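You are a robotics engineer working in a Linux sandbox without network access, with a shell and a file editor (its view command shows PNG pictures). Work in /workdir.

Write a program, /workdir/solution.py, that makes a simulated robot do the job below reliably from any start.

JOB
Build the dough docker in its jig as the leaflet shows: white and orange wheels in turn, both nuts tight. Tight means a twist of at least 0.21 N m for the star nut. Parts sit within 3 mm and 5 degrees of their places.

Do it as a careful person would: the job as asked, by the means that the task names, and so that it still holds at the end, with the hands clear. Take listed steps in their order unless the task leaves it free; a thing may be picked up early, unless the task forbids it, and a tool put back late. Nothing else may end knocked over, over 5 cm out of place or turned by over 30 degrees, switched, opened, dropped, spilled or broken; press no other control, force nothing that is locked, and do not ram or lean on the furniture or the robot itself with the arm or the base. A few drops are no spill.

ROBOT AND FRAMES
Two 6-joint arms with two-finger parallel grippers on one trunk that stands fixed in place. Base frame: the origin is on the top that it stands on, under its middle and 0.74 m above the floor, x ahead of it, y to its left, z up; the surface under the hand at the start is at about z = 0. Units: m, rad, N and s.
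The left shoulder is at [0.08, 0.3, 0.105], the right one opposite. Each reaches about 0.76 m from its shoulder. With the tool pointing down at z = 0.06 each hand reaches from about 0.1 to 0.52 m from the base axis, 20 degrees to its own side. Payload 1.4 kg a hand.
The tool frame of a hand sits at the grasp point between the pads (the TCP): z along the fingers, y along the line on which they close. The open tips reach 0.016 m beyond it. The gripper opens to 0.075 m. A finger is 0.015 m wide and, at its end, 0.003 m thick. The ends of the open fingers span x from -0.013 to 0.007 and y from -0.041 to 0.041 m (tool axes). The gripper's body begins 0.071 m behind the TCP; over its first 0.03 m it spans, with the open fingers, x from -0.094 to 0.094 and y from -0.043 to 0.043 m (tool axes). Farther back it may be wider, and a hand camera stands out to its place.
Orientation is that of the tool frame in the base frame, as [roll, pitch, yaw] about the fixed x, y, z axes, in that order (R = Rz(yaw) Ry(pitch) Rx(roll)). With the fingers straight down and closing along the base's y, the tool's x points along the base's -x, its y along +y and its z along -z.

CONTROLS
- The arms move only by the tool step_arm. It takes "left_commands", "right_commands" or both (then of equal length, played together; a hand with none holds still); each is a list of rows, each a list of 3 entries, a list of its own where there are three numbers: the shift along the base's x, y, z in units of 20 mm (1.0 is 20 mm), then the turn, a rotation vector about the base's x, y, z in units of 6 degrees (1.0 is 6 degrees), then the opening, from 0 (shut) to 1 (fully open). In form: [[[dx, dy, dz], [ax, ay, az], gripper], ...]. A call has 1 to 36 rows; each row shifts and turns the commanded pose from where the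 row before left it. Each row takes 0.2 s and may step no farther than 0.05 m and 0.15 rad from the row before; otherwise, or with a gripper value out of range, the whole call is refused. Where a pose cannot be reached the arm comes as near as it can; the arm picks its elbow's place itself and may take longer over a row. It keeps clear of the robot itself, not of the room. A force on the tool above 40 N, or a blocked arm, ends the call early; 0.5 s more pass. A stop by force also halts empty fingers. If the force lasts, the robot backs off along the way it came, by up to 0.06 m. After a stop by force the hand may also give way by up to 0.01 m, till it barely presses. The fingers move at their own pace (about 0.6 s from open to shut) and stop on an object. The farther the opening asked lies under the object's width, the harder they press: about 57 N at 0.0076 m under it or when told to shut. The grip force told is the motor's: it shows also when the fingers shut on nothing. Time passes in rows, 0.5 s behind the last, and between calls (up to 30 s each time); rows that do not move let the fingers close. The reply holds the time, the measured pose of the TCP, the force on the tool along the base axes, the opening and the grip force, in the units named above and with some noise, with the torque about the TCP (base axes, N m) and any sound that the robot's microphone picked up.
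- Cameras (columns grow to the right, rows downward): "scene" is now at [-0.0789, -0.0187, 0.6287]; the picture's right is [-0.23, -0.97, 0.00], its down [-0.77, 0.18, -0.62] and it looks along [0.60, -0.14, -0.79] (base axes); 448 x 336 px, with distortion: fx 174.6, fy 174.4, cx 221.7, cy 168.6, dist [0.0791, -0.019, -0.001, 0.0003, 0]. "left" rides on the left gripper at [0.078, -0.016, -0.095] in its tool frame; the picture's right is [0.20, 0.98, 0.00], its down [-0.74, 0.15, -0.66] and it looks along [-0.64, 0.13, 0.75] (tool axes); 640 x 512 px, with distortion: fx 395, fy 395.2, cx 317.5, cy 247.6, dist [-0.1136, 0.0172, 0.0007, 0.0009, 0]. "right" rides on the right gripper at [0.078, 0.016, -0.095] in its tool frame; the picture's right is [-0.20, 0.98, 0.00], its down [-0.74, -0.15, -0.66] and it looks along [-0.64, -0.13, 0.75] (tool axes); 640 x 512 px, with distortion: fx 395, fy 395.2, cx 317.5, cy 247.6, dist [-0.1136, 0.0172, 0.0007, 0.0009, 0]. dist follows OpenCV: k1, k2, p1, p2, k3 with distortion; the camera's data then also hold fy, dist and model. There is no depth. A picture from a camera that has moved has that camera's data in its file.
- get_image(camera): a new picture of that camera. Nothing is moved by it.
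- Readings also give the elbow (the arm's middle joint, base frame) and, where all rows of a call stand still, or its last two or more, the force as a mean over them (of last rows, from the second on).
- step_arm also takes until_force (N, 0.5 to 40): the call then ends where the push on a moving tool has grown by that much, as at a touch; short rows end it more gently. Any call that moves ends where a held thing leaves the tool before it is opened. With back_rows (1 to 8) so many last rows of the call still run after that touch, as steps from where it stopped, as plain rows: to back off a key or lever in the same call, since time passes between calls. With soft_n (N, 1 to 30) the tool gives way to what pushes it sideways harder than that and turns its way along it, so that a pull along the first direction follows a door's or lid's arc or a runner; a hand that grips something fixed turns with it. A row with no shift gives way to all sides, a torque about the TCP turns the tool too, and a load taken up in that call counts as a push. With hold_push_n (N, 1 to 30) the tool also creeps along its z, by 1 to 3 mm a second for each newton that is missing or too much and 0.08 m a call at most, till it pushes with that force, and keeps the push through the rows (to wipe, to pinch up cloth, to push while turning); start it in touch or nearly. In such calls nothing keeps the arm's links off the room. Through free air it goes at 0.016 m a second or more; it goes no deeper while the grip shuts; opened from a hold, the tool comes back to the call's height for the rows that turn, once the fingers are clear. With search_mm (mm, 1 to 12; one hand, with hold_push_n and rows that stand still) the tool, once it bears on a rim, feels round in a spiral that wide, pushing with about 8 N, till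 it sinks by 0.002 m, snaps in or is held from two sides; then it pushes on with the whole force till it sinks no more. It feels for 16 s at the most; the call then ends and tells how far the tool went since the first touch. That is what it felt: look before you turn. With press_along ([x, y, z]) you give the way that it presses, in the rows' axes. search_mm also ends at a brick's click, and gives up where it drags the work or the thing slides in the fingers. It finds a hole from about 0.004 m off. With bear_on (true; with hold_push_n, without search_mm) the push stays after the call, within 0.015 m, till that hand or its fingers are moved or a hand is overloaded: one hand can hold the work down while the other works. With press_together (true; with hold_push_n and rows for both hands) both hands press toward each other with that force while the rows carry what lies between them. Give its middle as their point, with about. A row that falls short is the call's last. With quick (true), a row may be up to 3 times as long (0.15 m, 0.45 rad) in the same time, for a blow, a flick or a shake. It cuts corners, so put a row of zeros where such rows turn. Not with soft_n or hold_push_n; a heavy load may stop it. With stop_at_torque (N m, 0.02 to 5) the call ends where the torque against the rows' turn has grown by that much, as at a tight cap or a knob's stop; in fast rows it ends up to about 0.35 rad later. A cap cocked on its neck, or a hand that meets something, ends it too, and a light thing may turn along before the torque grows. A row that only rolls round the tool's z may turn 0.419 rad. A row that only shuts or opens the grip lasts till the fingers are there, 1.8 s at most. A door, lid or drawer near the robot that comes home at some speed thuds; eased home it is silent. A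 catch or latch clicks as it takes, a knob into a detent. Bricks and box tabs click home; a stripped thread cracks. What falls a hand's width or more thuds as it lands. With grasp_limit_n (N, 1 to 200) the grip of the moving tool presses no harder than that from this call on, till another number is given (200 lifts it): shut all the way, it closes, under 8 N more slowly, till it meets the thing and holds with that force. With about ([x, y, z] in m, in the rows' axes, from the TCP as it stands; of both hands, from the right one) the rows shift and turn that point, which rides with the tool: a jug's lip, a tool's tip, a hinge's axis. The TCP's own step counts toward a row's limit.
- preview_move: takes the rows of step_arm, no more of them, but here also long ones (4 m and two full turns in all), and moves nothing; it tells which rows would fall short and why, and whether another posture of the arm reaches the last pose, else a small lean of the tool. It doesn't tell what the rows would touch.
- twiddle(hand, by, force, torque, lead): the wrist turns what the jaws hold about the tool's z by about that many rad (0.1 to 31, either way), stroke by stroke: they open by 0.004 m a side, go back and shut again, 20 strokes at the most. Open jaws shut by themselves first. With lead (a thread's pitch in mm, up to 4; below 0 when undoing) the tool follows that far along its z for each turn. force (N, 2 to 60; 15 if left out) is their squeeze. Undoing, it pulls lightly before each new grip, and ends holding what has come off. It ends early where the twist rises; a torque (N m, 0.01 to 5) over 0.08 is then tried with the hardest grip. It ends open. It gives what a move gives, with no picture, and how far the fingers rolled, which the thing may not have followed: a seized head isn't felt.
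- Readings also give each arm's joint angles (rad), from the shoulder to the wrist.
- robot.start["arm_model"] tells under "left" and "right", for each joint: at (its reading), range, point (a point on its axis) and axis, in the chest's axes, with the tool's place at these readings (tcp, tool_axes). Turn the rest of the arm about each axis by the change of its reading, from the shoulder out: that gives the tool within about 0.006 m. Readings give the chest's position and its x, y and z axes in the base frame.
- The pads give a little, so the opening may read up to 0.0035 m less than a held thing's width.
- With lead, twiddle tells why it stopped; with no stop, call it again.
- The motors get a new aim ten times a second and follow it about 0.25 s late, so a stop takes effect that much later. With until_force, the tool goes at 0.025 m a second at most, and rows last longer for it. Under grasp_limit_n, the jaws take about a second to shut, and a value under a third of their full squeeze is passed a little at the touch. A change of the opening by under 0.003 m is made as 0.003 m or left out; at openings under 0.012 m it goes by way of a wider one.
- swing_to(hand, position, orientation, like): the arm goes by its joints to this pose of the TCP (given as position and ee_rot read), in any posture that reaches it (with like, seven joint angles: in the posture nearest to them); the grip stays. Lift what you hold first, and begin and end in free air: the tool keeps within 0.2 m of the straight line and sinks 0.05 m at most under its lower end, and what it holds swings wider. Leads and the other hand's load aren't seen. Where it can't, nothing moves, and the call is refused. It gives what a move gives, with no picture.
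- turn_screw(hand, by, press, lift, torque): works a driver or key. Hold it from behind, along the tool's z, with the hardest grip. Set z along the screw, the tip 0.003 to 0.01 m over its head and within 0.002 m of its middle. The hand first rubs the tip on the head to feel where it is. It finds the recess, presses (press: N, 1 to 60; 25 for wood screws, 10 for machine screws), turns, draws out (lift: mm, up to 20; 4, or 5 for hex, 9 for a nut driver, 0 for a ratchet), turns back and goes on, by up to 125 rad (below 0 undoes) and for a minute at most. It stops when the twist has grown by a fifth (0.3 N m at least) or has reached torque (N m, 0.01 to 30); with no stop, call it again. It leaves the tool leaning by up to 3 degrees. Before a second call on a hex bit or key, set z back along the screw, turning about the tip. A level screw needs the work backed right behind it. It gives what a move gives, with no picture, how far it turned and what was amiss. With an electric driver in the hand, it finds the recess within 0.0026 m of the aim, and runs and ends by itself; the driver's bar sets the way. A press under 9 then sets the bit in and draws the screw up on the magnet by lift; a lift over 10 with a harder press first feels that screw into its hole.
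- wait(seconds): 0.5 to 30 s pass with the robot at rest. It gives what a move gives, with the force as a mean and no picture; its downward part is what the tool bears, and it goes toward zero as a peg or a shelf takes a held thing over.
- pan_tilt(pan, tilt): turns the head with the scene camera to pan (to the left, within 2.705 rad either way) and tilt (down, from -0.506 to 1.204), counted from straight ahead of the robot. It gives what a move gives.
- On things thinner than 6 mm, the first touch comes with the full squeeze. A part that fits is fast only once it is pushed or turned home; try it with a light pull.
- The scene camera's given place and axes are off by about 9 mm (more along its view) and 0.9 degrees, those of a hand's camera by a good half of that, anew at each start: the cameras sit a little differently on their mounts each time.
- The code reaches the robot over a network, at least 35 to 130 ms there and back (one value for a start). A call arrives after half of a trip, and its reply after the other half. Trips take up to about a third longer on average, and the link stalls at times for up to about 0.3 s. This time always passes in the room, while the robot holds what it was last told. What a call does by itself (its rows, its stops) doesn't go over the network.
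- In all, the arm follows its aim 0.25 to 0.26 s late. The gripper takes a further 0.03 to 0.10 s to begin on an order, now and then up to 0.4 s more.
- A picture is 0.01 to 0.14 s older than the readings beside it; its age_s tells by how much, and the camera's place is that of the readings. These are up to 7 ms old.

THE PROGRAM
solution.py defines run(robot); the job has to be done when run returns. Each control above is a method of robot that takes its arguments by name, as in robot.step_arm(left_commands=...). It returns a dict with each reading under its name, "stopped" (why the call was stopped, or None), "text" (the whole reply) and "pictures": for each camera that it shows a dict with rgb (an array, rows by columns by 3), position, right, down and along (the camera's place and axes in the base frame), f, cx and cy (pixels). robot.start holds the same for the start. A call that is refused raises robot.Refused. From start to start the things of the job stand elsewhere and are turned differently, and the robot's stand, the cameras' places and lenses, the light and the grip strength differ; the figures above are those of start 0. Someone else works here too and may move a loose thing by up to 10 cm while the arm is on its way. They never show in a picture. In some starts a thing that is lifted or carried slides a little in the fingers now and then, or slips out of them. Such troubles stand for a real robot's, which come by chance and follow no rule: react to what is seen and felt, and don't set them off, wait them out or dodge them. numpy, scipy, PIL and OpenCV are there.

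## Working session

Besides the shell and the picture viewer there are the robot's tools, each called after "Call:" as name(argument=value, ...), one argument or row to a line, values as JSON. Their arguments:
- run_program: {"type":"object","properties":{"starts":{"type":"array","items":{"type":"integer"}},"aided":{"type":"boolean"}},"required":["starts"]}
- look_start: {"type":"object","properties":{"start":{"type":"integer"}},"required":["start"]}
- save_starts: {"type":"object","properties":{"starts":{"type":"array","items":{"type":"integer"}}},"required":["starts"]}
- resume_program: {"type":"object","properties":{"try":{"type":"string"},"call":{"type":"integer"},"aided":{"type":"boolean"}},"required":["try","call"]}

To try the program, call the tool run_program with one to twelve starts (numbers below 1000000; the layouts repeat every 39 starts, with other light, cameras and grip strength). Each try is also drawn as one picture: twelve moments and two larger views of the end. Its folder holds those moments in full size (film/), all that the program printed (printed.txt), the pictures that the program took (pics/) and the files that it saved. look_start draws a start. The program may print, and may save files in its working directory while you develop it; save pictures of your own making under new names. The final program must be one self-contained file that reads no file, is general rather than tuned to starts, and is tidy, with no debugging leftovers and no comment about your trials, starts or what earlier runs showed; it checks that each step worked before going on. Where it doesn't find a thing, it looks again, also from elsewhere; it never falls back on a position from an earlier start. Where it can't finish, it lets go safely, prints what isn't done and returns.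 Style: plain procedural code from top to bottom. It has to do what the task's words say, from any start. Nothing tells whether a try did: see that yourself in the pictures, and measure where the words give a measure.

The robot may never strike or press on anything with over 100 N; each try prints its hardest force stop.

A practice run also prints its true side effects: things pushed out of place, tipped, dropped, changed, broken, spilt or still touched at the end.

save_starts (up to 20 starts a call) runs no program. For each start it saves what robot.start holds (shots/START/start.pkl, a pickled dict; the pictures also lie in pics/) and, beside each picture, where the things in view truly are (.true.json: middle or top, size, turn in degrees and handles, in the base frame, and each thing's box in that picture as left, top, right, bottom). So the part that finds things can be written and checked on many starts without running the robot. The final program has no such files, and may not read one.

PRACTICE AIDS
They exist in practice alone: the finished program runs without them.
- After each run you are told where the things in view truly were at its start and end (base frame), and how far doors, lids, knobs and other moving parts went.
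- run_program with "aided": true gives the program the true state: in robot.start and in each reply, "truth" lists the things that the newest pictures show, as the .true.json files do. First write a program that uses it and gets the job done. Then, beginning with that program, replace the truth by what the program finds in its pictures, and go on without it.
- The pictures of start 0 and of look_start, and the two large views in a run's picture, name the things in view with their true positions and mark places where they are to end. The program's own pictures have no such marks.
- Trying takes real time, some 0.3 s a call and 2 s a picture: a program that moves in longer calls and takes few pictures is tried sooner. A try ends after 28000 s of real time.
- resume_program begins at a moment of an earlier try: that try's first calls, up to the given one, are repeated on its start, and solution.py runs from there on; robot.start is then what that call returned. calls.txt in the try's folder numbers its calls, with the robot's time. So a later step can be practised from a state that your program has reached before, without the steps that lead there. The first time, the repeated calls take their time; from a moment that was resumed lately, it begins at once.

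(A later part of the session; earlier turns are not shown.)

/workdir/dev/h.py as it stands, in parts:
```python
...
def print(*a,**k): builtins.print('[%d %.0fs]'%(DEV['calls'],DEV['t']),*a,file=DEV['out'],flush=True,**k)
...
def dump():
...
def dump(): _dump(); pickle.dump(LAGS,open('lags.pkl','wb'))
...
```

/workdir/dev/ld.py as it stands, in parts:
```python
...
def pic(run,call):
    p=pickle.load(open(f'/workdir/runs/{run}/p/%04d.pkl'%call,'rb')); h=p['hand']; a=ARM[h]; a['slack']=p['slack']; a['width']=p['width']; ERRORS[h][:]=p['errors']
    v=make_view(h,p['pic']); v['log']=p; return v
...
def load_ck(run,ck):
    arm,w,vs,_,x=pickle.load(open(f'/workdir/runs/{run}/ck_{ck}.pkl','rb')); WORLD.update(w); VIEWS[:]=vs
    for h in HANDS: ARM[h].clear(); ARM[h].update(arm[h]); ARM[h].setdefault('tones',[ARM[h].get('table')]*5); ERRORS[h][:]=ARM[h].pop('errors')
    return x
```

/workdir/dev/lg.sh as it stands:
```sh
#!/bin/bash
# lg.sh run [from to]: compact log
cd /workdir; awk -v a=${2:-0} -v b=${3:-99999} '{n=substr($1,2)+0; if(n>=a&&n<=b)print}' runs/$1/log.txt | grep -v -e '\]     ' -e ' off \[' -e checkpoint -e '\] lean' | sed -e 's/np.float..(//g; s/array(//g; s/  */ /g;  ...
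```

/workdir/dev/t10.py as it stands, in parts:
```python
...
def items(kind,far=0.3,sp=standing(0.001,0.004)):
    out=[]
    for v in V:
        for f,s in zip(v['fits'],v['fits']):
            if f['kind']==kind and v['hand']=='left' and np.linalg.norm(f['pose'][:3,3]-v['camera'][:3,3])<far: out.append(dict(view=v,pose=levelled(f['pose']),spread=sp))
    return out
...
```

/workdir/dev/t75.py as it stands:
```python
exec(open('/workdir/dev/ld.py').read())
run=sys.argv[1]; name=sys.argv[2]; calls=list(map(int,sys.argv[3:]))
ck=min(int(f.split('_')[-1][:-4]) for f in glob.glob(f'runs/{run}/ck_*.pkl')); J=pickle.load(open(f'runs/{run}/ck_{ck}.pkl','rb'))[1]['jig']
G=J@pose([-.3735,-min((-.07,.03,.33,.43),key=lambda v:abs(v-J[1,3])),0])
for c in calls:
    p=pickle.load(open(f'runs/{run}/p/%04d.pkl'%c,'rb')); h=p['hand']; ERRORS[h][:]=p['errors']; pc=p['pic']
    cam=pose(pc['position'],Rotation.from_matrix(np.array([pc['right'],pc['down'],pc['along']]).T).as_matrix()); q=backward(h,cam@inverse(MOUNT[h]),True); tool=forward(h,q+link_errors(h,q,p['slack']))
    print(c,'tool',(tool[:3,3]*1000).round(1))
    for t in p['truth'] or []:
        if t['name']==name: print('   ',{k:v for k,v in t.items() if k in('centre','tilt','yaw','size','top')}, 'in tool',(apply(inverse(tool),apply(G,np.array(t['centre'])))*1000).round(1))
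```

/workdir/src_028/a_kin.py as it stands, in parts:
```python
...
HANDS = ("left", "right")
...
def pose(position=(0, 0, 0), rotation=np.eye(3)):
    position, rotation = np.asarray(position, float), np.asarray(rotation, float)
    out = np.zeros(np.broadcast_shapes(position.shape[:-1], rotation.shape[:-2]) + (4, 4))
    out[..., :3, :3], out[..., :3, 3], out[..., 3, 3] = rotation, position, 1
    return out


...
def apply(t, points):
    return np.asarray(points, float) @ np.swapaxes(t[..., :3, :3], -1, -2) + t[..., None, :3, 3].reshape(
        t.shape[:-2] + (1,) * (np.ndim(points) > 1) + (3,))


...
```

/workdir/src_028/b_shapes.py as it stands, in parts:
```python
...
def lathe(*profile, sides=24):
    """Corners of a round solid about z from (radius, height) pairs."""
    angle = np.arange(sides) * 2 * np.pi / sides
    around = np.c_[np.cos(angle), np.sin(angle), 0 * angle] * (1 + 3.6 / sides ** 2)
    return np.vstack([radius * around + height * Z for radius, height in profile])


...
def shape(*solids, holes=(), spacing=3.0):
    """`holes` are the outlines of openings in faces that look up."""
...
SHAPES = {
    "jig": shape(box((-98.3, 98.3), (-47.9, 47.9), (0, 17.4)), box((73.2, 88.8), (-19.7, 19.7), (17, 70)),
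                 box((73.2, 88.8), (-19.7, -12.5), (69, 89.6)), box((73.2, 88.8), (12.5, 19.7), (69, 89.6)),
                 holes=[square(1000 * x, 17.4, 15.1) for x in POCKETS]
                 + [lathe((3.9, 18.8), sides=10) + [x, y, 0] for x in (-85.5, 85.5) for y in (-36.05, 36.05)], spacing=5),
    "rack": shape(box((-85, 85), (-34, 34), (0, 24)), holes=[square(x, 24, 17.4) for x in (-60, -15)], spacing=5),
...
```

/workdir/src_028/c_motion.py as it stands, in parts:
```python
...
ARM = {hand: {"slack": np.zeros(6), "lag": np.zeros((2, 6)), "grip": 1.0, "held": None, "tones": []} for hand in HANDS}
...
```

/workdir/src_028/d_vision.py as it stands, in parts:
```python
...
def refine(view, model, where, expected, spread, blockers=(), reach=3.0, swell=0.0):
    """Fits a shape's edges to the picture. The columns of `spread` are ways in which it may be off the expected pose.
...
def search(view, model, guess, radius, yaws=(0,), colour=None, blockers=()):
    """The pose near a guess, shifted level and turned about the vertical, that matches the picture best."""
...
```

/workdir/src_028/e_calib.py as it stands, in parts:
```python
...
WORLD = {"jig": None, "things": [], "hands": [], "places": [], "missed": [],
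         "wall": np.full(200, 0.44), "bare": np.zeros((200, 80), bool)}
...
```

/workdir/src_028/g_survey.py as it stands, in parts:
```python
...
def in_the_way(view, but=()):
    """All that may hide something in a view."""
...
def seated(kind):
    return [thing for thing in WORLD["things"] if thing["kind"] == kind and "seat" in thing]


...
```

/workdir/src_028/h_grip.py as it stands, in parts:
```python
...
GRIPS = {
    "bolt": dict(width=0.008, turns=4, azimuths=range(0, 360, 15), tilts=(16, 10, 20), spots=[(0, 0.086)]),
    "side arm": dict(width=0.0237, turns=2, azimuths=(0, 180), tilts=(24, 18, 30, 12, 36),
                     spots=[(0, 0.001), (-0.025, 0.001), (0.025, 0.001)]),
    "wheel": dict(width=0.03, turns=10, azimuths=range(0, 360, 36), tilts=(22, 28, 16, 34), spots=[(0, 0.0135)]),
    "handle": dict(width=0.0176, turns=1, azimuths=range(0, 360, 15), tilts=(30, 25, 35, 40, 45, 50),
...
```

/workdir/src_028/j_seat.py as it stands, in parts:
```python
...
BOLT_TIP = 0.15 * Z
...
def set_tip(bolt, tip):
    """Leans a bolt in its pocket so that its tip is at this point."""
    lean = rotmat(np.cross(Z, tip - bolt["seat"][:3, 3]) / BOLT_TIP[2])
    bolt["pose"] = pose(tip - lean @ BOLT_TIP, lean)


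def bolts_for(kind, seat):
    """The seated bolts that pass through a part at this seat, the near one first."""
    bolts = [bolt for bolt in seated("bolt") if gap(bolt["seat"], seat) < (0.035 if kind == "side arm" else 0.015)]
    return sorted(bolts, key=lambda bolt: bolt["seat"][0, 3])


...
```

```bash
cd /workdir && cat src/d_vision.py src/g_survey.py
```

```text
# ---------------------------------------------------------------- seeing

MOUNT = {"left": pose([0.0778, -0.0161, -0.0946], turn(Z, 78.3 * DEG) @ turn(X, -41.03 * DEG)),
         "right": pose([0.0779, 0.0161, -0.0952], turn(Z, 101.7 * DEG) @ turn(X, -41.03 * DEG))}
# Colours relative to the table's, as logarithms of red / green, green / blue and green.
COLOURS = {"table": [(0, 0, 0.2), (0, 0, -0.1), (0, 0.05, -0.45)], "white": [(-0.14, -0.26, 0.2), (-0.14, -0.26, -0.15)],
           "orange": [(0.44, 0.43, -0.5)], "blue": [(-0.58, -0.8, -0.55)],
           "black": [(-0.15, -0.3, -0.8), (-0.15, -0.3, -1.3)], "brown": [(0.1, -0.17, -0.9)], "wood": [(0.14, 0.1, -0.3)]}
PREPARED = {}


def mount(hand):
    return nudged(MOUNT[hand], ERRORS[hand][3])


def place_view(view):
    hand = view["hand"]
    view["tool"] = forward(hand, view["motors"] + link_errors(hand, view["motors"], view["slack"]))
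    view["camera"] = view["tool"] @ mount(hand)


def to_pixels(view, points):
    """Pixels of points given in the base frame; far outside the picture if they are out of sight."""
    local = apply(inverse(view["camera"]), points)
    depth = np.maximum(local[:, 2], 1e-4)
    x, y = local[:, 0] / depth, local[:, 1] / depth
    r = np.minimum(x * x + y * y, 3)
    k1, k2, p1, p2 = view["dist"][:4]
    scale = 1 + k1 * r + k2 * r * r
    return np.c_[x * scale + 2 * p1 * x * y + p2 * (r + 2 * x * x),
                 y * scale + p1 * (r + 2 * y * y) + 2 * p2 * x * y] * view["lens"][[0, 1], [0, 1]] + view["lens"][:2, 2]


def on_level(view, pixels, height):
    """Where the rays through pixels meet a level plane; NaN above the horizon."""
    flat = cv2.undistortPoints(np.array(pixels, float).reshape(-1, 1, 2), view["lens"], view["dist"])[:, 0]
    rays = np.c_[flat, np.ones(len(flat))] @ view["camera"][:3, :3].T
    reach = (height - view["camera"][2, 3]) / rays[:, 2]
    return view["camera"][:3, 3] + rays * np.where(reach > 0, reach, np.nan)[:, None]


def in_picture(pixels, border=4):
    return ((pixels > border) & (pixels < np.array([639, 511]) - border)).all(1)


def tones_of(view):
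    smooth = np.log(cv2.GaussianBlur(np.asarray(view["rgb"], np.float32), (0, 0), 1.14) + 3)
    return np.dstack([smooth[..., 0] - smooth[..., 1], smooth[..., 1] - smooth[..., 2], smooth[..., 1]])


def table_tone(view):
    """The colour that the table has in most pictures of this view's camera."""
    return np.median(ARM[view["hand"]]["tones"], axis=0).astype(np.float32)


def make_view(hand, picture):
    arm = ARM[hand]
    camera = pose(picture["position"], Rotation.from_matrix(
        np.array([picture["right"], picture["down"], picture["along"]]).T).as_matrix())
    view = {"hand": hand, "motors": backward(hand, camera @ inverse(MOUNT[hand]), as_read=True), "rgb": picture["rgb"],
            "slack": arm["slack"].copy(), "width": arm["width"], "dist": np.array(picture["dist"], float), "sightings": [],
            "lens": np.array([[picture["f"], 0, picture["cx"]], [0, picture["fy"], picture["cy"]], [0, 0, 1]])}
    place_view(view)
    sample = tones_of(view)[::4, ::4].reshape(-1, 3)
    woody = sample[(sample[:, 0] + sample[:, 1] > 0.3) & (sample[:, 1] > 0.18) & (sample[:, 1] < 0.75)]
    woody = woody[woody[:, 2] >= np.median(woody[:, 2]) - 0.15] if len(woody) else sample
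    if len(woody) > 2500 or not arm["tones"]:
        arm["tones"].append(np.median(woody, axis=0))
    return view


def prepared(view):
    """A view's picture evened out for brightness, and how clear its edges are for eight directions of their normal."""
    if PREPARED.get("view") is not view:
        image = np.sqrt((cv2.GaussianBlur(np.asarray(view["rgb"], np.float32), (0, 0), 0.7) + 3) / np.exp(table_tone(view)[2]))
        dx, dy = (cv2.Sobel(cv2.GaussianBlur(image, (0, 0), 1.0), -1, *order) / 8 for order in ((1, 0), (0, 1)))
        xx, xy, yy = (dx * dx).sum(2), (dx * dy).sum(2), (dy * dy).sum(2)
        maps = []
        for angle in np.arange(8) * np.pi / 8:
            c, s = np.cos(angle, dtype=np.float32), np.sin(angle, dtype=np.float32)
            across = c * c * xx + 2 * c * s * xy + s * s * yy
            maps.append(np.maximum(3 * across - 2 * (xx + yy), 0) / (xx + yy + np.float32(0.02 ** 2)))
        PREPARED.update(view=view, image=image, edges=np.array(maps))
    return PREPARED


def unhidden(view, model, where, points, blockers):
    """Which points of a shape at a pose are in sight of the camera."""
    eye = view["camera"][:3, 3]
    world = apply(where, points)
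    keep = in_picture(to_pixels(view, world))
    for other, place, margin in [(model, where, -0.0003)] + [(*blocker, 0.0012) for blocker in blockers]:
        back = inverse(place)
        keep[keep] = ~hidden(other, apply(back, eye), apply(back, world[keep]), margin)
    return keep


def visible_edges(view, model, where, blockers):
    """The edge points that show in a view. Their last column tells which of them lie on the outline."""
    edges = model["edges"]
    rays = apply(inverse(where), view["camera"][:3, 3]) - edges[:, :3]
    rays /= np.linalg.norm(rays, axis=1)[:, None]
    one, other = (rays * edges[:, 6:9]).sum(1), (rays * edges[:, 9:12]).sum(1)
    drawn = (one * other < 0) | (edges[:, 12] > 0) & (np.minimum(one, other) > 0.2)
    edges = np.c_[edges, one * other < 0][drawn & (np.abs((rays * edges[:, 3:6]).sum(1)) < 0.95)]
    return edges[unhidden(view, model, where, edges[:, :3], blockers)]


def edge_pixels(view, where, edges):
    """Pixels and outward normals of edge points. Blur draws an outline in by a fifth of a pixel."""
    pixels, along, outward = (to_pixels(view, apply(where, edges[:, :3] + 1e-4 * step))
                              for step in (0, edges[:, 3:6], edges[:, 6:9] + edges[:, 9:12]))
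    normals = (along - pixels)[:, ::-1] * [-1, 1] / np.linalg.norm(along - pixels, axis=1)[:, None]
    normals[((outward - pixels) * normals).sum(1) < 0] *= -1
    return pixels - 0.2 * normals * edges[:, -1:], normals


def nearest_edges(view, pixels, normals, reach):
    """Offset along each normal to the likeliest edge in the picture, and that edge's clearness (0 to 1)."""
    offsets = np.arange(-np.ceil(2 * reach) - 1, np.ceil(2 * reach) + 1.1, 0.5)
    line = pixels[:, None] + offsets[:, None] * normals[:, None]
    image = prepared(view)["image"]
    profile = sum(cv2.remap(image, (line + side * normals[:, None, ::-1] * [-1, 1]).astype(np.float32), None,
                            cv2.INTER_LINEAR, borderMode=cv2.BORDER_REPLICATE) for side in (-1, 0, 1)) / 3
    slope = np.linalg.norm(profile[:, 2:] - profile[:, :-2], axis=2)
    left, middle, right = slope[:, :-2], slope[:, 1:-1], slope[:, 2:]
    peak = offsets[2:-2] + 0.25 * (left - right) / np.minimum(left - 2 * middle + right, -1e-9)
    clear = np.where((middle >= left) & (middle >= right), middle ** 2 / (middle ** 2 + 0.035 ** 2), 0)
    pick = np.arange(len(pixels)), (clear * np.sqrt(middle) * np.exp(-0.5 * (peak / reach) ** 2)).argmax(1)
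    return np.where(clear[pick] > 0, peak[pick], 0), clear[pick]


def refine(view, model, where, expected, spread, blockers=(), reach=3.0, swell=0.0):
    """Fits a shape's edges to the picture. The columns of `spread` are ways in which it may be off the expected pose.

    The whole outline may seem swollen or shrunk by about `swell` pixels.
    """
    prior = np.linalg.inv(spread @ spread.T)
    for reach in np.geomspace(reach, 0.9, 7):
        edges = visible_edges(view, model, where, blockers)
        if len(edges) < 12:
            return None
        pixels, normals = edge_pixels(view, where, edges)
        offsets, clear = nearest_edges(view, pixels, normals, reach)
        moves = [np.tile(axis, (len(edges), 1)) for axis in np.eye(3)] + [np.cross(a, edges[:, :3]) for a in np.eye(3)]
        moved = np.array([to_pixels(view, apply(where, edges[:, :3] + 1e-5 * move)) for move in [0] + moves])
        slopes = ((moved[1:] - moved[0]) * normals).sum(2).T / 1e-5
        trust = clear * np.where(edges[:, 2] < 0.0005, 0.15, 1) / 0.7 ** 2
        misses, swelling = offsets, swell * edges[:, -1]
        for _ in range(3):
            weights = trust / (1 + (misses / (0.7 * reach)) ** 2) ** 2
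            shared = weights * swelling / (1 + weights @ swelling ** 2)
            weighted = weights[:, None] * (slopes - np.outer(swelling, shared @ slopes))
            information, pull = weighted.T @ slopes, weighted.T @ offsets
            step = np.linalg.solve(information + prior, pull + prior @ difference(where, expected))
            misses = offsets - slopes @ step
            misses -= swelling * (shared @ misses)
        where = nudged(where, step)
    return {"pose": where, "information": information, "pull": pull - information @ step, "count": len(edges),
            "debug": (pixels, normals, misses, clear, edges), "slopes": slopes,  # DEV
            "score": np.mean(clear * (np.abs(misses) < 1.0))}


def colour_map(view, colour):
    if "colours" not in view:
        tones = tones_of(view) - table_tone(view)
        gaps = [np.min([((tones - np.float32(c)) ** 2) @ np.float32([1, 1, 0.12]) for c in shades], axis=0)
                for shades in COLOURS.values()]
        view["colours"] = np.argmin(gaps, axis=0).astype(np.uint8)
    return (view["colours"] == list(COLOURS).index(colour)).astype(np.float32)


def inner_pixels(view, model, where, blockers=()):
    """Rows and columns of pixels that surely show the shape at this pose."""
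    mask = np.zeros((512, 640), np.uint8)
    for corners in model["solids"]:
        outline = cv2.convexHull(np.clip(to_pixels(view, apply(where, corners)), -5000, 5000).round().astype(np.int32))
        cv2.fillConvexPoly(mask, outline, 1)
    points = model["skin"][unhidden(view, model, where, model["skin"], blockers)]
    u, v = to_pixels(view, apply(where, points)).round().astype(int).T
    inside = cv2.erode(mask, np.ones((7, 7)))[v, u] > 0
    return v[inside], u[inside]


def colour_share(view, model, where, colour, blockers=()):
    shown = colour_map(view, colour)[inner_pixels(view, model, where, blockers)]
    return shown.sum() / (len(shown) + 2)


def search(view, model, guess, radius, yaws=(0,), colour=None, blockers=()):
    """The pose near a guess, shifted level and turned about the vertical, that matches the picture best."""
    centre = apply(guess, model["skin"].mean(0))
    spot = to_pixels(view, centre[None])
    reach = int(min(radius * view["lens"][0, 0] / np.linalg.norm(centre - view["camera"][:3, 3]), 70)) + 1
    maps = prepared(view)["edges"]
    if colour:
        maps = maps * (0.3 + 0.7 * cv2.dilate(colour_map(view, colour), np.ones((5, 5))))
    maps = np.pad(maps, ((0, 0), (reach, reach), (reach, reach)))
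    best = (0, None)
    for yaw in yaws:
        where = pose(centre) @ pose(rotation=turn(Z, yaw)) @ pose(-centre) @ guess
        edges = visible_edges(view, model, where, blockers)
        if len(edges) < 12:
            continue
        pixels, normals = edge_pixels(view, where, edges[::1 + len(edges) // 150])
        bins = np.round(np.arctan2(normals[:, 1], normals[:, 0]) * 8 / np.pi).astype(int) % 8
        votes = sum(maps[b, v:v + 2 * reach + 1, u:u + 2 * reach + 1] for b, (u, v) in zip(bins, pixels.round().astype(int)))
        votes = cv2.GaussianBlur(votes, (0, 0), 0.8) / (len(pixels) + 10)
        _, score, _, shift = cv2.minMaxLoc(votes)
        if score > best[0]:
            rays = on_level(view, np.vstack([spot, spot + shift - reach]), centre[2])
            best = (score, pose(rays[1] - rays[0]) @ where)
    return best[1] if best[1] is not None and np.isfinite(best[1]).all() else None


def blobs(view, colour, height, least, most):
    """Middles (at a height) of the patches of a colour that are between `least` and `most` square millimetres big."""
    mask = cv2.morphologyEx(colour_map(view, colour).astype(np.uint8), cv2.MORPH_OPEN, np.ones((5, 5)))
    _, _, stats, middles = cv2.connectedComponentsWithStats(mask)
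    found = []
    for area, spot in zip(stats[1:, 4], on_level(view, middles, height)[1:]):
        size = area * (1000 * np.linalg.norm(spot - view["camera"][:3, 3]) / view["lens"][0, 0]) ** 2
        if least < size < most and 0 < spot[0] < 0.68 and abs(spot[1]) < 0.9:
            found.append(spot)
    return found


# For each kind: middle height, apparent size (mm2), yaws to try (degrees), search radius.
LOOKS = {"jig": (0.02, 17000, range(-45, 46, 3), 0.06), "rack": (0.02, 11000, range(-45, 46, 3), 0.06),
         "handle": (0.08, 3500, range(-45, 46, 5), 0.06), "side arm": (0.006, 1900, range(-90, 90, 6), 0.015),
         "wheel": (0.014, 1100, range(0, 36, 6), 0.008), "nut": (0.012, 750, range(0, 60, 15), 0.006)}
KINDS = (("wheel", "white"), ("wheel", "orange"), ("side arm", "blue"), ("nut", "black"))


def standing(sink, lean):
    """How far a thing on the table may lie from a first guess."""
    return np.diag([0.02, 0.02, sink, lean, lean, 0.3])


def fit_near(view, kind, colour, guess, radius, yaws, spread, blockers=()):
    """The fitted thing near a guess, or None if the picture does not bear it out."""
    model = SHAPES[kind]
    where = search(view, model, guess, radius, yaws, colour, blockers)
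    fit = None if where is None else refine(view, model, where, where, spread, blockers, 3 + 250 * min(spread[2, 2], 0.02))
    if fit and fit["score"] > 0.5 and colour_share(view, model, fit["pose"], colour, blockers) > 0.5:
        return dict(fit, kind=kind, colour=colour)
    return None


def detect(view, kind, colour, spread, blockers=()):
    """All things of a kind that stand on the table in this view."""
    height, size, yaws, radius = LOOKS[kind]
    middle = SHAPES[kind]["skin"].mean(0) * [1, 1, 0] - 0.021 * (kind == "handle") * Z
    fits = [fit_near(view, kind, colour, pose(spot * [1, 1, 0] - middle), radius, np.array(yaws) * DEG, spread, blockers)
            for spot in blobs(view, colour, height, 0.4 * size, 2.2 * size)]
    return [fit for fit in fits if fit]


# ---------------------------------------------------------------- finding the jig and the parts

SWEEP = ([(q1, -0.2, 0, 1.42, 0.45, 1.57) for q1 in (0.9, 0.45, 0, -0.45, -0.9, -1.35)] + [(-1.35, -0.2, 0, 1.42, 0.85, 1.57)]
         + [(q1, 0.25, -0.55, 1.42, -0.45, -1.57) for q1 in (-0.6, -0.15, 0.3, 0.75, 1.2)]
         + [(q1, -0.5, 0.15, 1.41, 0, -1.85) for q1 in (1.05, 0.35, -0.35, -0.97)])
IN_RACK = [{"kind": "bolt", "colour": None, "slot": pose([x, 0, 0.008])} for x in (-0.06, -0.015)] + [
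    {"kind": "handle", "colour": "blue", "slot": pose([0.04, 0, 0.024], turn(Y, 1.2 * DEG))}]


def look(robot, hand):
    view = make_view(hand, robot.get_image(camera=hand)["pictures"][hand])
    ARM[hand]["motors"] = view["motors"]
    return view


def in_the_way(view, but=()):
    """All that may hide something in a view."""
    held = ARM[view["hand"]]["held"]
    riding = gripper(view["width"])
    if held is not None and not any(held is thing for thing in but):
        riding.append((SHAPES[held["kind"]], held["in hand"]))
    return [(model, view["tool"] @ place) for model, place in riding] + placed_things(but)


def table_around(view, fit):
    """The share of bare table in a ring round a thing."""
    model = SHAPES[fit["kind"]]
    ring = lathe((1, 0), sides=40) * (1.15 * model["half"] + 0.006) + model["middle"] * [1, 1, 0]
    ring = ring[unhidden(view, model, fit["pose"], ring, in_the_way(view))]
    u, v = to_pixels(view, apply(fit["pose"], ring)).round().astype(int).T
    return (colour_map(view, "table") + colour_map(view, "wood"))[v, u].sum() / (len(ring) + 1)


def things_in(view, spread, kinds=KINDS):
    """Fits of the things that stand on the table in a view, apart from those known already and those far from the jig."""
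    return [fit for kind, colour in kinds for fit in detect(view, kind, colour, spread, in_the_way(view))
            if table_around(view, fit) > 0.5 and (WORLD["jig"] is None or gap(fit["pose"], WORLD["jig"]) < 0.6)]


def agreed(fits, within=0.035):
    """The best fit of each thing that was seen, the best attested first."""
    groups = []
    for fit in sorted(fits, key=lambda fit: -fit["score"] * fit["count"] ** 0.25):
        near = [group for group in groups if gap(group[0]["pose"], fit["pose"]) < within]
        near[0].append(fit) if near else groups.append([fit])
    return [group[0] for group in sorted(groups, key=lambda group: -sum(fit["score"] - 0.45 for fit in group))]


def sweep(robot, hand, shift=0.0):
    """Pictures of the table on one side, from high above."""
    views = []
    for q in SWEEP:
        follow(robot, hand, joint_line(hand, joints(hand), MIRROR[hand] * (q + shift * np.eye(6)[0])))
        views.append(look(robot, hand))
    return views


def calibrate_on_table(views):
    """A first calibration: the parts lie level on the table, and the jig is the same in all views."""
    for stage, spread in enumerate((standing(0.02, 0.05), standing(0.006, 0.02))):
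        for view in views:
            place_view(view)
            view["sightings"].clear()
            for fit in things_in(view, spread):
                add_sighting(view, fit)
        jigs = [(view, fit) for view in views * stage
                for fit in detect(view, "jig", "brown", spread, in_the_way(view, ["jig"]))
                if WORLD["jig"] is None or gap(fit["pose"], WORLD["jig"]) < 0.12]
        if jigs:
            best = agreed([fit for _, fit in jigs])[0]["pose"]
            WORLD["jig"] = levelled(best) if WORLD["jig"] is None else WORLD["jig"]
            for view, fit in jigs:
                if gap(fit["pose"], best) < 0.04:
                    add_sighting(view, fit)
        calibrate(2, 1e4)
        calibrate(4)


def area_between(places, grow):
    """A map of the table that marks the area between some places, grown by so many centimetres."""
    area = np.zeros((200, 80), np.uint8)
    cv2.fillConvexPoly(area, cv2.convexHull(np.transpose(cell_of(np.array(places))[::-1]).astype(np.int32)), 1)
    return cv2.distanceTransform(1 - area, cv2.DIST_L2, 3) <= grow


def map_table(views):
    """Maps where the table is bare but for the job's things, and at which x it ends at a leaflet.

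    Colour cannot tell wooden things or the floor from the table, so only the area between the job's things is trusted.
    """
    x, y = np.meshgrid(np.arange(80) / 100 + 0.005, np.arange(200) / 100 - 0.995)
    cells = np.c_[x.ravel(), y.ravel(), 0 * x.ravel()]
    bare = room_at(cells, placed_things()) < 0.025
    for view in views:
        pixels = to_pixels(view, cells)
        seen = in_picture(pixels)
        u, v = pixels[seen].round().astype(int).T
        bare[seen] |= cv2.medianBlur(colour_map(view, "table"), 5)[v, u] > 0
    bare = cv2.erode(cv2.medianBlur(bare.reshape(x.shape).astype(np.uint8), 3), np.ones((3, 3)))
    _, patches, stats, _ = cv2.connectedComponentsWithStats(bare, connectivity=4)
    bare = (bare > 0) & (stats[patches, 4] > 150)
    WORLD["wall"] = np.clip((x * bare).max(1) + 0.005, 0.44, 0.72)
    WORLD["places"] = WORLD["places"] + [where[:3, 3] for _, where in placed_things()]
    WORLD["bare"] = bare & area_between(WORLD["places"] + [BASE[hand] for hand in WORLD["hands"]], 5)


def loose(kind, colour):
    return [thing for thing in WORLD["things"] if (thing["kind"], thing["colour"]) == (kind, colour) and "seat" not in thing]


def seated(kind):
    return [thing for thing in WORLD["things"] if thing["kind"] == kind and "seat" in thing]


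def list_things(views):
    """Lists the loose things anew, from pictures of the table. True if no part is missing."""
    things = WORLD["things"]
    things[:] = [thing for thing in things if "seat" in thing]
    spread = standing(0.003, 0.01)
    racks = agreed([fit for view in views for fit in things_in(view, spread, [("rack", "wood")])])
    for rack in racks[:1]:
        where = levelled(rack["pose"])
        things.append({"kind": "rack", "colour": "wood", "pose": where})
        things += [dict(slot, pose=where @ slot["slot"]) for slot in IN_RACK]
    found = agreed([fit for view in views for fit in things_in(view, spread)])
    found.sort(key=lambda fit: sum(np.linalg.norm(fit["pose"][:3, 3] - place) < 0.02 for place in WORLD["missed"]))
    for (kind, colour), count in zip(KINDS, (3, 2, 2, 2)):
        count -= sum(thing["colour"] == colour for thing in seated(kind))
        things += [{"kind": kind, "colour": colour, "pose": levelled(fit["pose"])}
                   for fit in found if fit["colour"] == colour][:count]
    return len(things) == 13


def postures_seeing(hand, points, nearest, farthest, margin, count=20000):
    """Postures with room to spare from which the hand's camera sees all these points beside the fingers."""
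    random, middle = np.random.default_rng(0), points.mean(0)
    azimuth, tilt, roll = random.uniform([-np.pi, 0, -0.6], [np.pi, 1.1, 0.6], (count, 3)).T
    cameras = pose(middle, turn(Z, azimuth) @ turn(X, np.pi + tilt) @ turn(Z, roll))
    rays = np.c_[random.uniform([-0.45, -0.45], [0.45, -0.05], (count, 2)), np.ones(count)]
    rays *= (random.uniform(nearest, farthest, count) / np.linalg.norm(rays, axis=1))[:, None]
    cameras = cameras @ pose(-rays)
    q = backward(hand, cameras @ inverse(mount(hand)))
    local = apply(inverse(cameras), points)
    slopes = local[..., :2] / local[..., 2:]
    q = q[(joint_margin(hand, q) > 0.1) & ((slopes > [-0.8, -0.6]) & (slopes < [0.8, 0.15])).all((1, 2))][:250]
    return q[clearance(hand, q, 0.075, load=load_of(hand), floor=LOW_THINGS) > margin] if len(q) else q


def sight_jig(view, radius=0.006):
    fit = fit_near(view, "jig", "brown", WORLD["jig"], radius, [0], standing(0.3 * radius, radius), in_the_way(view, ["jig"]))
    if fit:
        add_sighting(view, fit)
        calibrate(2)
    return fit


def calibrate_on_jig(robot, hand):
    """Looks at the jig from postures as unlike as can be, from afar at first."""
    corners = apply(WORLD["jig"], box((-0.085, 0.085), (-0.036, 0.036), [0.018]))
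    taken = [joints(hand)]
    for count, nearest, farthest, margin, radius in ((3, 0.23, 0.36, 0.03, 0.025), (7, 0.16, 0.3, 0.02, 0.012)):
        options = postures_seeing(hand, corners, nearest, farthest, margin)
        for _ in range(count * (len(options) > 0)):
            taken.append(options[np.linalg.norm((options[:, None] - taken) * [1, 1, 1, 1, 1, 0.5], axis=2).min(1).argmax()])
            if travel(robot, hand, taken[-1]):
                sight_jig(look(robot, hand), radius)


def look_around(robot, shift):
    """Finds all loose things anew. While one is missing, it looks from other places too. True if none is missing."""
    views = []
    for shift in (shift, shift + 0.22):
        for hand in WORLD["hands"]:
            if all([park(robot, other) for other in WORLD["hands"]]):
                set_grip(robot, hand, 0)
                views += sweep(robot, hand, shift)
        if list_things(views):
            break
    if views:
        map_table(views)
    return len(WORLD["things"]) == 13


def survey(robot):
    """Calibrates the arms that can reach the jig and finds the things."""
    take_readings(robot.start)
    for hand in HANDS:
        reset_command(robot, hand)
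        follow(robot, hand, joint_line(hand, joints(hand), joints(hand) - [0, 0.5, 0, 0, 0, 0]))
        set_grip(robot, hand, 0)
        follow(robot, hand, joint_line(hand, joints(hand), PARKED[hand]))
    views = []
    for hand in HANDS:
        if WORLD["jig"] is not None and np.linalg.norm(WORLD["jig"][:3, 3] - BASE[hand]) > 0.6:
            continue
        own = sweep(robot, hand)
        views += own
        WORLD["things"].clear()
        calibrate_on_table(own)
        WORLD["hands"].append(hand)
        list_things(views)
        map_table(views)
        if WORLD["jig"] is not None:
            set_grip(robot, hand, 0.075)
            calibrate_on_jig(robot, hand)
        park(robot, hand)
    for view in views:
        place_view(view)
    complete = list_things(views)
    WORLD["places"].clear()
    map_table(views)
    if not complete:
        look_around(robot, -0.08)
```

```bash
cd /workdir && W=130 dev/lg.sh 028_start63 259 600 | grep -v "wide\|in hand" | head -90; grep -H "stuck" runs/028*/log.txt | cut -c1-170
```

```text
[266] tips (-0.0, 0.02) [1, 1] [0.14 0.44 0.42 0.21 -0.37 0.76]
[272] over [-0.14 -0.43 3.6] [0. 0. 0.] true -0.5 0.3 z 0.4 lean 0
[274] pecked [-1.85 4.17 -8.79] [-0.1 0. 2.9 0.03 -0.14 -0.04]
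[279] over [-0.1 0.43 3.09] [0. 0. 0.] true 0.8 -0.2 z -0.1 lean 0
[281] pecked [0.19 0.48 -0.8] [-0.9 0.5 2.5 -0.04 -0.18 0.04]
[286] tips (-0.0, 0.02) [1, 1] [-1.06 -0.12 -0.14 0.21 -0.19 0.04]
[292] over [-0.06 -0.27 2.33] [0. 0. 0.] true -1.6 -0.0 z 0.0 lean 0
[294] pecked [0.45 -0.66 -1.56] [-0.9 1.6 2.5 0.01 -0.04 -0.02]
[299] tips (-0.0, 0.02) [1, 1] [1.35 -0.31 0.18 0.32 -0.32 0.07]
[304] over [-0.12 -0.65 2.96] [0. 0. 0.] true -0.5 -1.0 z 0.1 lean 0
[306] pecked [-1.77 2.76 -3.89] [-0.2 0.8 0.4 -0.05 -0.09 0.02]
[308] entered [-2.71 0.92 -8.95] [0. -0.4 2.4 -0.01 -0.14 0.01]
[313] over [0.27 -0.51 2.97] [0. 0. 0.] true 1.8 -1.0 z 0.4 lean 0
[315] pecked [0.96 -0.92 -0.4] [-0.7 -0.4 3.8 0.05 -0.18 -0.02]
[320] tips (-0.0, 0.02) [1, 1] [0.48 0.03 0.06 0.26 0.39 0.05]
[328] over [0.22 -0.29 3.81] [0. 0. 0.] true 0.5 -1.0 z 0.0 lean 0
[330] pecked [-2.48 1.92 -6.05] [-1. 0.5 0.5 -0.06 -0.04 0.04]
[334] over [0.29 0.33 3.61] [2. -0.02 0.] true 3.8 0.1 z 0.6 lean 0
[336] pecked [0.18 -1.18 -0.33] [0. 0.5 3. 0. -0.13 -0.03]
[342] tips (-0.0, 0.02) [1, 1] [-0.35 0.07 -0.05 -2.13 8.27 -0.44]
[346] over [-0.31 -0.03 4.06] [0. 0. 0.] true -0.5 -0.9 z 0.1 lean 0
[348] pecked [-2.18 2.27 -5.66] [-0.2 0.3 1.3 -0.04 -0.08 0.01]
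[357] over [-0.26 -0.26 2.91] [-2. 0.02 0.] true -7.3 7.9 z 0.3 lean 0
[359] pecked [-0.62 -1.24 -1.59] [-0.8 1.2 2.8 -0.02 -0.18 -0.02]
[365] tips (-0.0, 0.02) [1, 1] [0.03 0.21 0.01 0.55 0.45 0.1]
[368] over [-0.16 0.61 3.23] [0. 0. 0.] true 0.4 1.2 z 0.7 lean 0
[370] pecked [-2.23 2.61 -7.74] [0.1 -0.1 3.8 0.01 -0.18 -0.02]
[375] over [-0.24 -0.68 3.06] [0.01 2. 0.] true 1.8 1.0 z 0.0 lean 0
[377] pecked [0.31 -1.06 -0.27] [-0.8 0.8 3.7 -0.01 -0.17 -0.01]
[382] tips (-0.0, 0.02) [1, 1] [0.04 -0.17 0. -0.14 -0.13 -0.02]
[391] over [0.52 -0.9 3.6] [0. 0. 0.] true 0.4 -1.0 z 0.5 lean 0
[393] pecked [-2.4 2.94 -6.21] [0. 0.1 0.8 -0.03 -0.04 0.02]
[402] over [-0.55 0.99 2.94] [-0.02 -2. 0.] true 0.8 -1.0 z -0.2 lean 0
[404] pecked [-0.95 -0.85 -0.72] [0.6 -0.3 2.4 -0.01 -0.17 -0.03]
[409] tips (-0.0, 0.02) [1, 1] [0.15 -0.09 0.02 -2.39 7.58 -0.49]
[413] over [-0.16 0.5 3.37] [0. 0. 0.] true 0.5 0.2 z 0.5 lean 0
[415] pecked [-2.76 2.1 -4.77] [-1.3 0.6 1. -0.04 -0.08 0.05]
[417] entered [-1.35 1.7 -8.93] [-1. 0. 0.6 -0.05 -0.05 0.03]
[424] over [0.06 -0.03 3.81] [4. -0.03 0.] true 3.8 7.0 z 0.8 lean 0
[426] pecked [0.82 -0.39 -0.1] [-0.2 -0.6 5.7 -0.02 -0.16 -0.03]
[432] tips (-0.0, 0.02) [1, 1] [0.11 0.62 0.02 1.74 1.14 0.32]
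[437] over [-0.16 0.12 3.3] [0. 0. 0.] true 0.5 0.9 z 0.6 lean 0
[439] pecked [-3.03 1.48 -7.03] [-0.5 1. 0.5 -0.05 -0.08 0.05]
[446] over [0.23 0.57 3.3] [-4. 0.06 0.] true -6.2 0.9 z 0.6 lean 0
[448] pecked [0.03 1.06 -2.26] [-0.1 -0.4 2.7 0.02 -0.16 0.02]
[456] look around
[529] found 13
[538] tip 2 0.00 2 [-0.29 0.13 -0.2]
[544] tip 4 0.00 2 [-0.29 0.39 0.51]
[544] STEP side arm blue 1 cost 5.4 left (179.0), 36.0))
[548] located side arm (0.83, [1.57, -0.18, -0.76, 0.01, 0.02, 0.03]))
[552] at grip [-0.68 0.28 0. -0.1 0.3 0.15]
[564] tips (-0.0, -0.02) [1, 1] [-0.11 -0.17 -0.28 -0.01 0.14 0.06]
[568] over [0.09 -0.21 2.63] [0. 0. 0.] true 0.4 0.3 z 0.5 lean 0
[570] pecked [-2.13 3.76 -4.85] [0.5 0.4 -0.4 -0.02 -0.07 0.07]
[572] entered [-2.15 2.62 -9.94] [0.5 -0.3 3.4 0.03 -0.16 -0.07]
[576] over [-0.06 0.36 2.95] [0. 0. 0.] true 0.8 1.0 z 0.6 lean 0
[578] pecked [-1.72 1.15 -4.32] [0.7 0.1 0.6 -0.01 -0.06 0.03]
[580] entered [-2.35 2.21 -11.19] [-0.3 0. 1.2 -0.06 -0.08 0.04]
[581] stuck [-8.47 1.41 123.39 1.57 3. 0.58] [-1. 0.1 4.4 0.1 -0.18 0.04]
[586] down [-0.08 -0.56 68.34 2.02 0.05 -0.07] 0.06 [0.3 0.5 0.8 0.07 0.01 0.05]
[591] inspect side arm (0.89, [1.24, 1.3 , 1.58, -1.17, 0.01, -0.13]))
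[595] tip 2 0.00 2 [0.36 0.52 0.12]
[595] tip 2 0.00 2 [-0.11 0.6 -0.01]
[595] STEP wheel white 0 cost 2.5 left (-0.0), 27.0))
[600] located wheel (0.74, [-0.08, -0.81, -0.15, -0.17, -0.09, -0.05]))
runs/028_start54/log.txt:[178 383s] stuck [ 12.91   0.32 124.28   0.3   -4.57   0.19] [-0.3   0.4   6.2  -0.05  0.04 -0.08]
runs/028_start63/log.txt:[581 1122s] stuck [ -8.47   1.41 123.39   1.57   3.     0.58] [-1.    0.1   4.4   0.1  -0.18  0.04]
runs/028_start66/log.txt:[277 641s] stuck [  6.3   -2.11 124.69  -1.11  -2.55   0.47] [-0.9  -0.6   4.6   0.09 -0.17  0.06]
runs/028_start67/log.txt:[204 505s] stuck [ -2.7   -1.3  125.19  -0.62   1.82   0.14] [-1.   -0.7   6.8  -0.06  0.31 -0.03]
```

```bash
cd /workdir && python3 - <<'EOF'
import cv2,numpy as np
ims=[cv2.imread(f'runs/028_start63/v_{c:04d}.jpg')[60:460,250:750] for c in (320,342,365,409)]
cv2.imwrite('/tmp/m.png',np.hstack(ims))
EOF
python3 dev/t75.py 028_start63 "long bolt" 320 342 365 409 | cut -c1-130
```

```text
320 tool [297.   55.5 190. ]
    {'centre': [0.315, 0.03, 0.085], 'size': [0.014, 0.014, 0.15], 'yaw': -91.0, 'tilt': 0} in tool [ 58.2 -28.3  87.6]
    {'centre': [0.37, 0.03, 0.085], 'size': [0.014, 0.014, 0.15], 'yaw': -90.0, 'tilt': 0} in tool [ 13.7 -28.3 119.9]
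342 tool [298.   54.9 190.2]
    {'centre': [0.315, 0.03, 0.085], 'size': [0.014, 0.014, 0.15], 'yaw': -91.0, 'tilt': 0} in tool [ 59.3 -27.4  87.2]
    {'centre': [0.37, 0.03, 0.085], 'size': [0.014, 0.014, 0.15], 'yaw': -90.0, 'tilt': 0} in tool [ 14.8 -27.4 119.5]
365 tool [298.1  55.2 191.8]
    {'centre': [0.315, 0.03, 0.085], 'size': [0.014, 0.014, 0.15], 'yaw': -90.0, 'tilt': 0} in tool [ 60.  -27.4  88.7]
    {'centre': [0.37, 0.03, 0.085], 'size': [0.014, 0.014, 0.15], 'yaw': -90.0, 'tilt': 0} in tool [ 15.5 -27.2 121. ]
409 tool [296.2  54.7 191.3]
    {'centre': [0.315, 0.03, 0.085], 'size': [0.014, 0.014, 0.15], 'yaw': -90.0, 'tilt': 0} in tool [ 58.2 -27.4  89.2]
    {'centre': [0.37, 0.03, 0.085], 'size': [0.014, 0.014, 0.15], 'yaw': -90.0, 'tilt': 0} in tool [ 13.7 -27.4 121.4]
```

View /tmp/m.png

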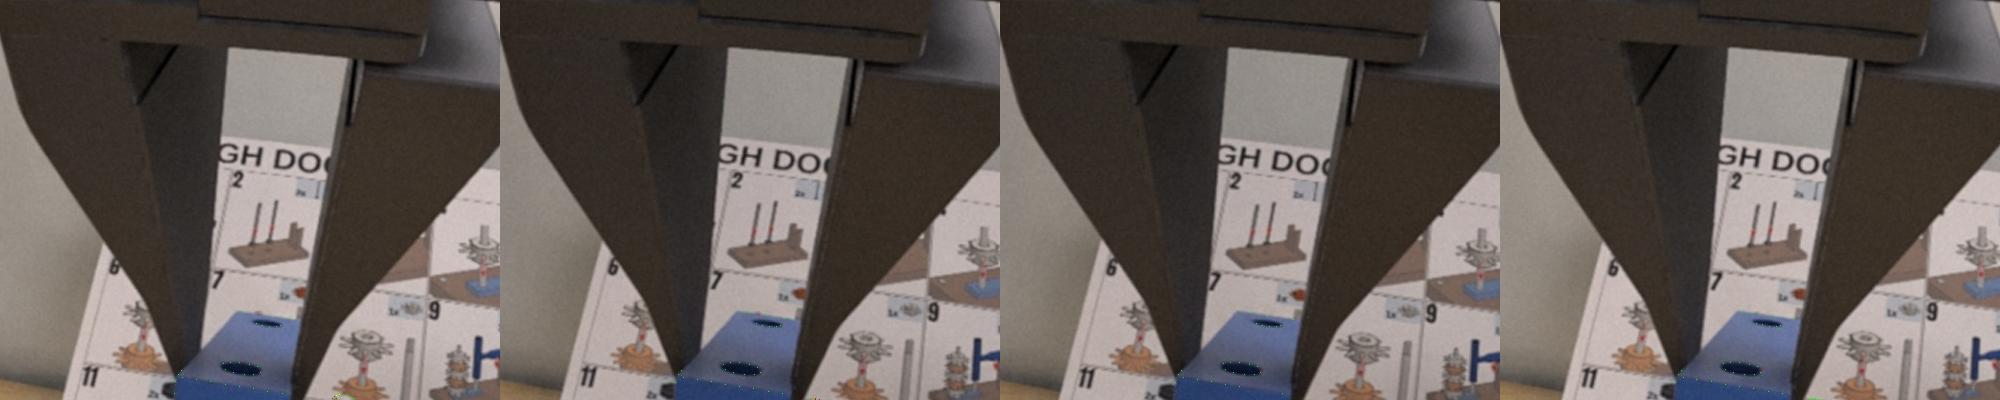

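```bash
cd /workdir && python3 - <<'EOF'
import cv2,numpy as np
ims=[cv2.resize(cv2.imread(f'runs/028_start63/v_{c:04d}.jpg')[380:720,400:720],None,fx=1.5,fy=1.5) for c in (320,342,365,409)]
cv2.imwrite('/tmp/m.png',np.hstack(ims))
EOF
```

```text
(no output)
```

View /tmp/m.png

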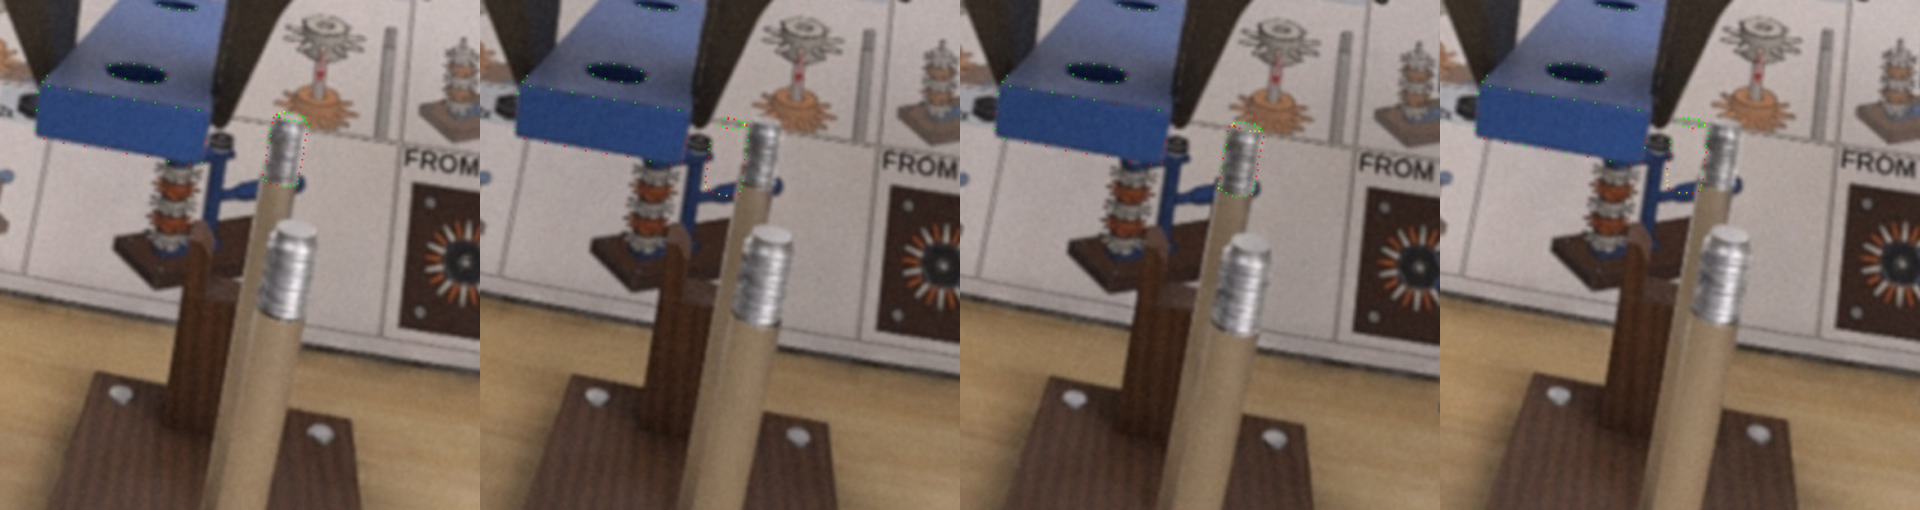

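```bash
cd /workdir && cat > dev/t78.py <<'EOF'
exec(open('/workdir/dev/ld.py').read())
import re
thread=lathe((3.9, 135.2), (3.9, 149), (3, 150), sides=16); hole=[lathe((3, 150), sides=16)]
M={'thread':SHAPES['thread'],'t+25':shape(thread,lathe((4,110),(4,135.2),sides=16),holes=hole,spacing=1.5),'t+50':shape(thread,lathe((4,85),(4,135.2),sides=16),holes=hole,spacing=2)}
for k in list(M)[1:]:
    e=M[k]['edges']; M[k]['edges']=e[e[:,2]>e[:,2].min()+1e-4]
R={k:[] for k in M}; rng=np.random.default_rng(0)
for run in sys.argv[1:]:
    cks=sorted(int(f.split('_')[-1][:-4]) for f in glob.glob(f'runs/{run}/ck_*.pkl'))
    tips=[int(m[1]) for l in open(f'runs/{run}/log.txt') if (m:=re.match(r'\[(\d+) \d+s\] tips? ',l))]
    for a,b in zip(cks,cks[1:]):
        cs=sorted({c for c in tips if a<c<=b})
        if not cs: continue
        load_ck(run,b); after=WORLD['things']; new=[t for t in after if 'seat' in t]
        load_ck(run,a); n0=len([t for t in WORLD['things'] if 'seat' in t])
        if len(new)!=n0+1: continue
        old=[t['seat'] for t in WORLD['things'] if 'seat' in t]; part=[t for t in new if not any(np.allclose(t['seat'],o) for o in old)][0]
        load_ck(run,b); part=[t for t in WORLD['things'] if 'seat' in t and np.allclose(t['seat'],part['seat'])][0]
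        J=WORLD['jig']; G=J@pose([-.3735,-min((-.07,.03,.33,.43),key=lambda v:abs(v-J[1,3])),0])
        for c in cs:
            try: v=pic(run,c)
            except FileNotFoundError: continue
            h=v['hand']; held=abs(v['width']-GRIPS[part['kind']]['width'])<0.005
            for hh in HANDS: ARM[hh]['held']=None
            if held: ARM[h]['held']=part
            for bolt in seated('bolt'):
                if held and not any(bolt is o for o in bolts_for(part['kind'],part['seat'])): continue
                T=[apply(G,np.array(t['centre'])) for t in v['log']['truth'] if t['name']=='long bolt']; T=[t for t in T if np.linalg.norm(t[:2]-bolt['seat'][:2,3])<0.02]
                if not T: continue
                true=apply(bolt['seat'],BOLT_TIP)+1.6*(T[0]-bolt['seat'][:3,3])*[1,1,0]
                guess=true+rng.normal(0,0.0015,3)*[1,1,0]
                for k in M:
                    SHAPES['thread']=M[k]; set_tip(bolt,guess); blockers=in_the_way(v,[bolt])
                    where=search(v,M[k],bolt['pose'],0.008,[0],None,blockers); fit=None if where is None else refine(v,M[k],where,bolt['pose'],np.diag([.0004,.0004,.0007,.008/.15,.008/.15,.001]),blockers,2.5)
                    if fit:
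                        eye=v['camera'][:3,3]; ray=(true-eye)/np.linalg.norm(true-eye); side=np.cross(ray,Z); side/=np.linalg.norm(side); e=apply(fit['pose'],BOLT_TIP)-true
                        R[k].append((int(run[9:]),c,held,fit['score'],fit['count'],e@side*1000,e@np.cross(side,ray)*1000))
                    else: R[k].append((int(run[9:]),c,held,0,0,0,0))
                set_tip(bolt,true)
pickle.dump(R,open('/tmp/t78.pkl','wb'))
for k,r in R.items():
    r=np.array(r,float)
    for held in (0,1):
      s=r[r[:,2]==held]
      for th in (.4,.5):
        ok=s[:,3]>th; bad=ok&(np.hypot(s[:,5],s[:,6])>3.5); g=ok&~bad
        print(k,'held',held,'th',th,'n',len(s),'found',ok.sum(),'bad',bad.sum(),'side %.2f+-%.2f up %.2f+-%.2f'%(s[g,5].mean(),s[g,5].std(),s[g,6].mean(),s[g,6].std()),'score %.2f'%np.median(s[g,3]))
EOF
time python3 dev/t78.py 028_start{54,56,59,61,62,63,64,65,66,67}
```

```text
thread held 0 th 0.4 n 250 found 240 bad 3 side 0.21+-0.74 up -0.17+-0.67 score 0.72
thread held 0 th 0.5 n 250 found 232 bad 2 side 0.21+-0.75 up -0.17+-0.67 score 0.73
thread held 1 th 0.4 n 128 found 127 bad 2 side -0.43+-0.59 up -0.26+-1.07 score 0.72
thread held 1 th 0.5 n 128 found 123 bad 2 side -0.42+-0.58 up -0.28+-1.08 score 0.73
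t+25 held 0 th 0.4 n 250 found 240 bad 2 side 0.20+-0.78 up -0.15+-0.72 score 0.71
t+25 held 0 th 0.5 n 250 found 237 bad 2 side 0.20+-0.78 up -0.14+-0.69 score 0.71
t+25 held 1 th 0.4 n 128 found 128 bad 1 side -0.43+-0.61 up -0.23+-1.02 score 0.72
t+25 held 1 th 0.5 n 128 found 123 bad 1 side -0.39+-0.59 up -0.26+-1.02 score 0.72
t+50 held 0 th 0.4 n 250 found 238 bad 2 side 0.19+-0.79 up -0.13+-0.67 score 0.71
t+50 held 0 th 0.5 n 250 found 233 bad 1 side 0.20+-0.79 up -0.13+-0.67 score 0.71
t+50 held 1 th 0.4 n 128 found 128 bad 1 side -0.43+-0.61 up -0.21+-1.04 score 0.72
t+50 held 1 th 0.5 n 128 found 124 bad 1 side -0.39+-0.58 up -0.22+-1.04 score 0.72
real	0m49.923s
user	0m41.663s
sys	0m0.538s
```

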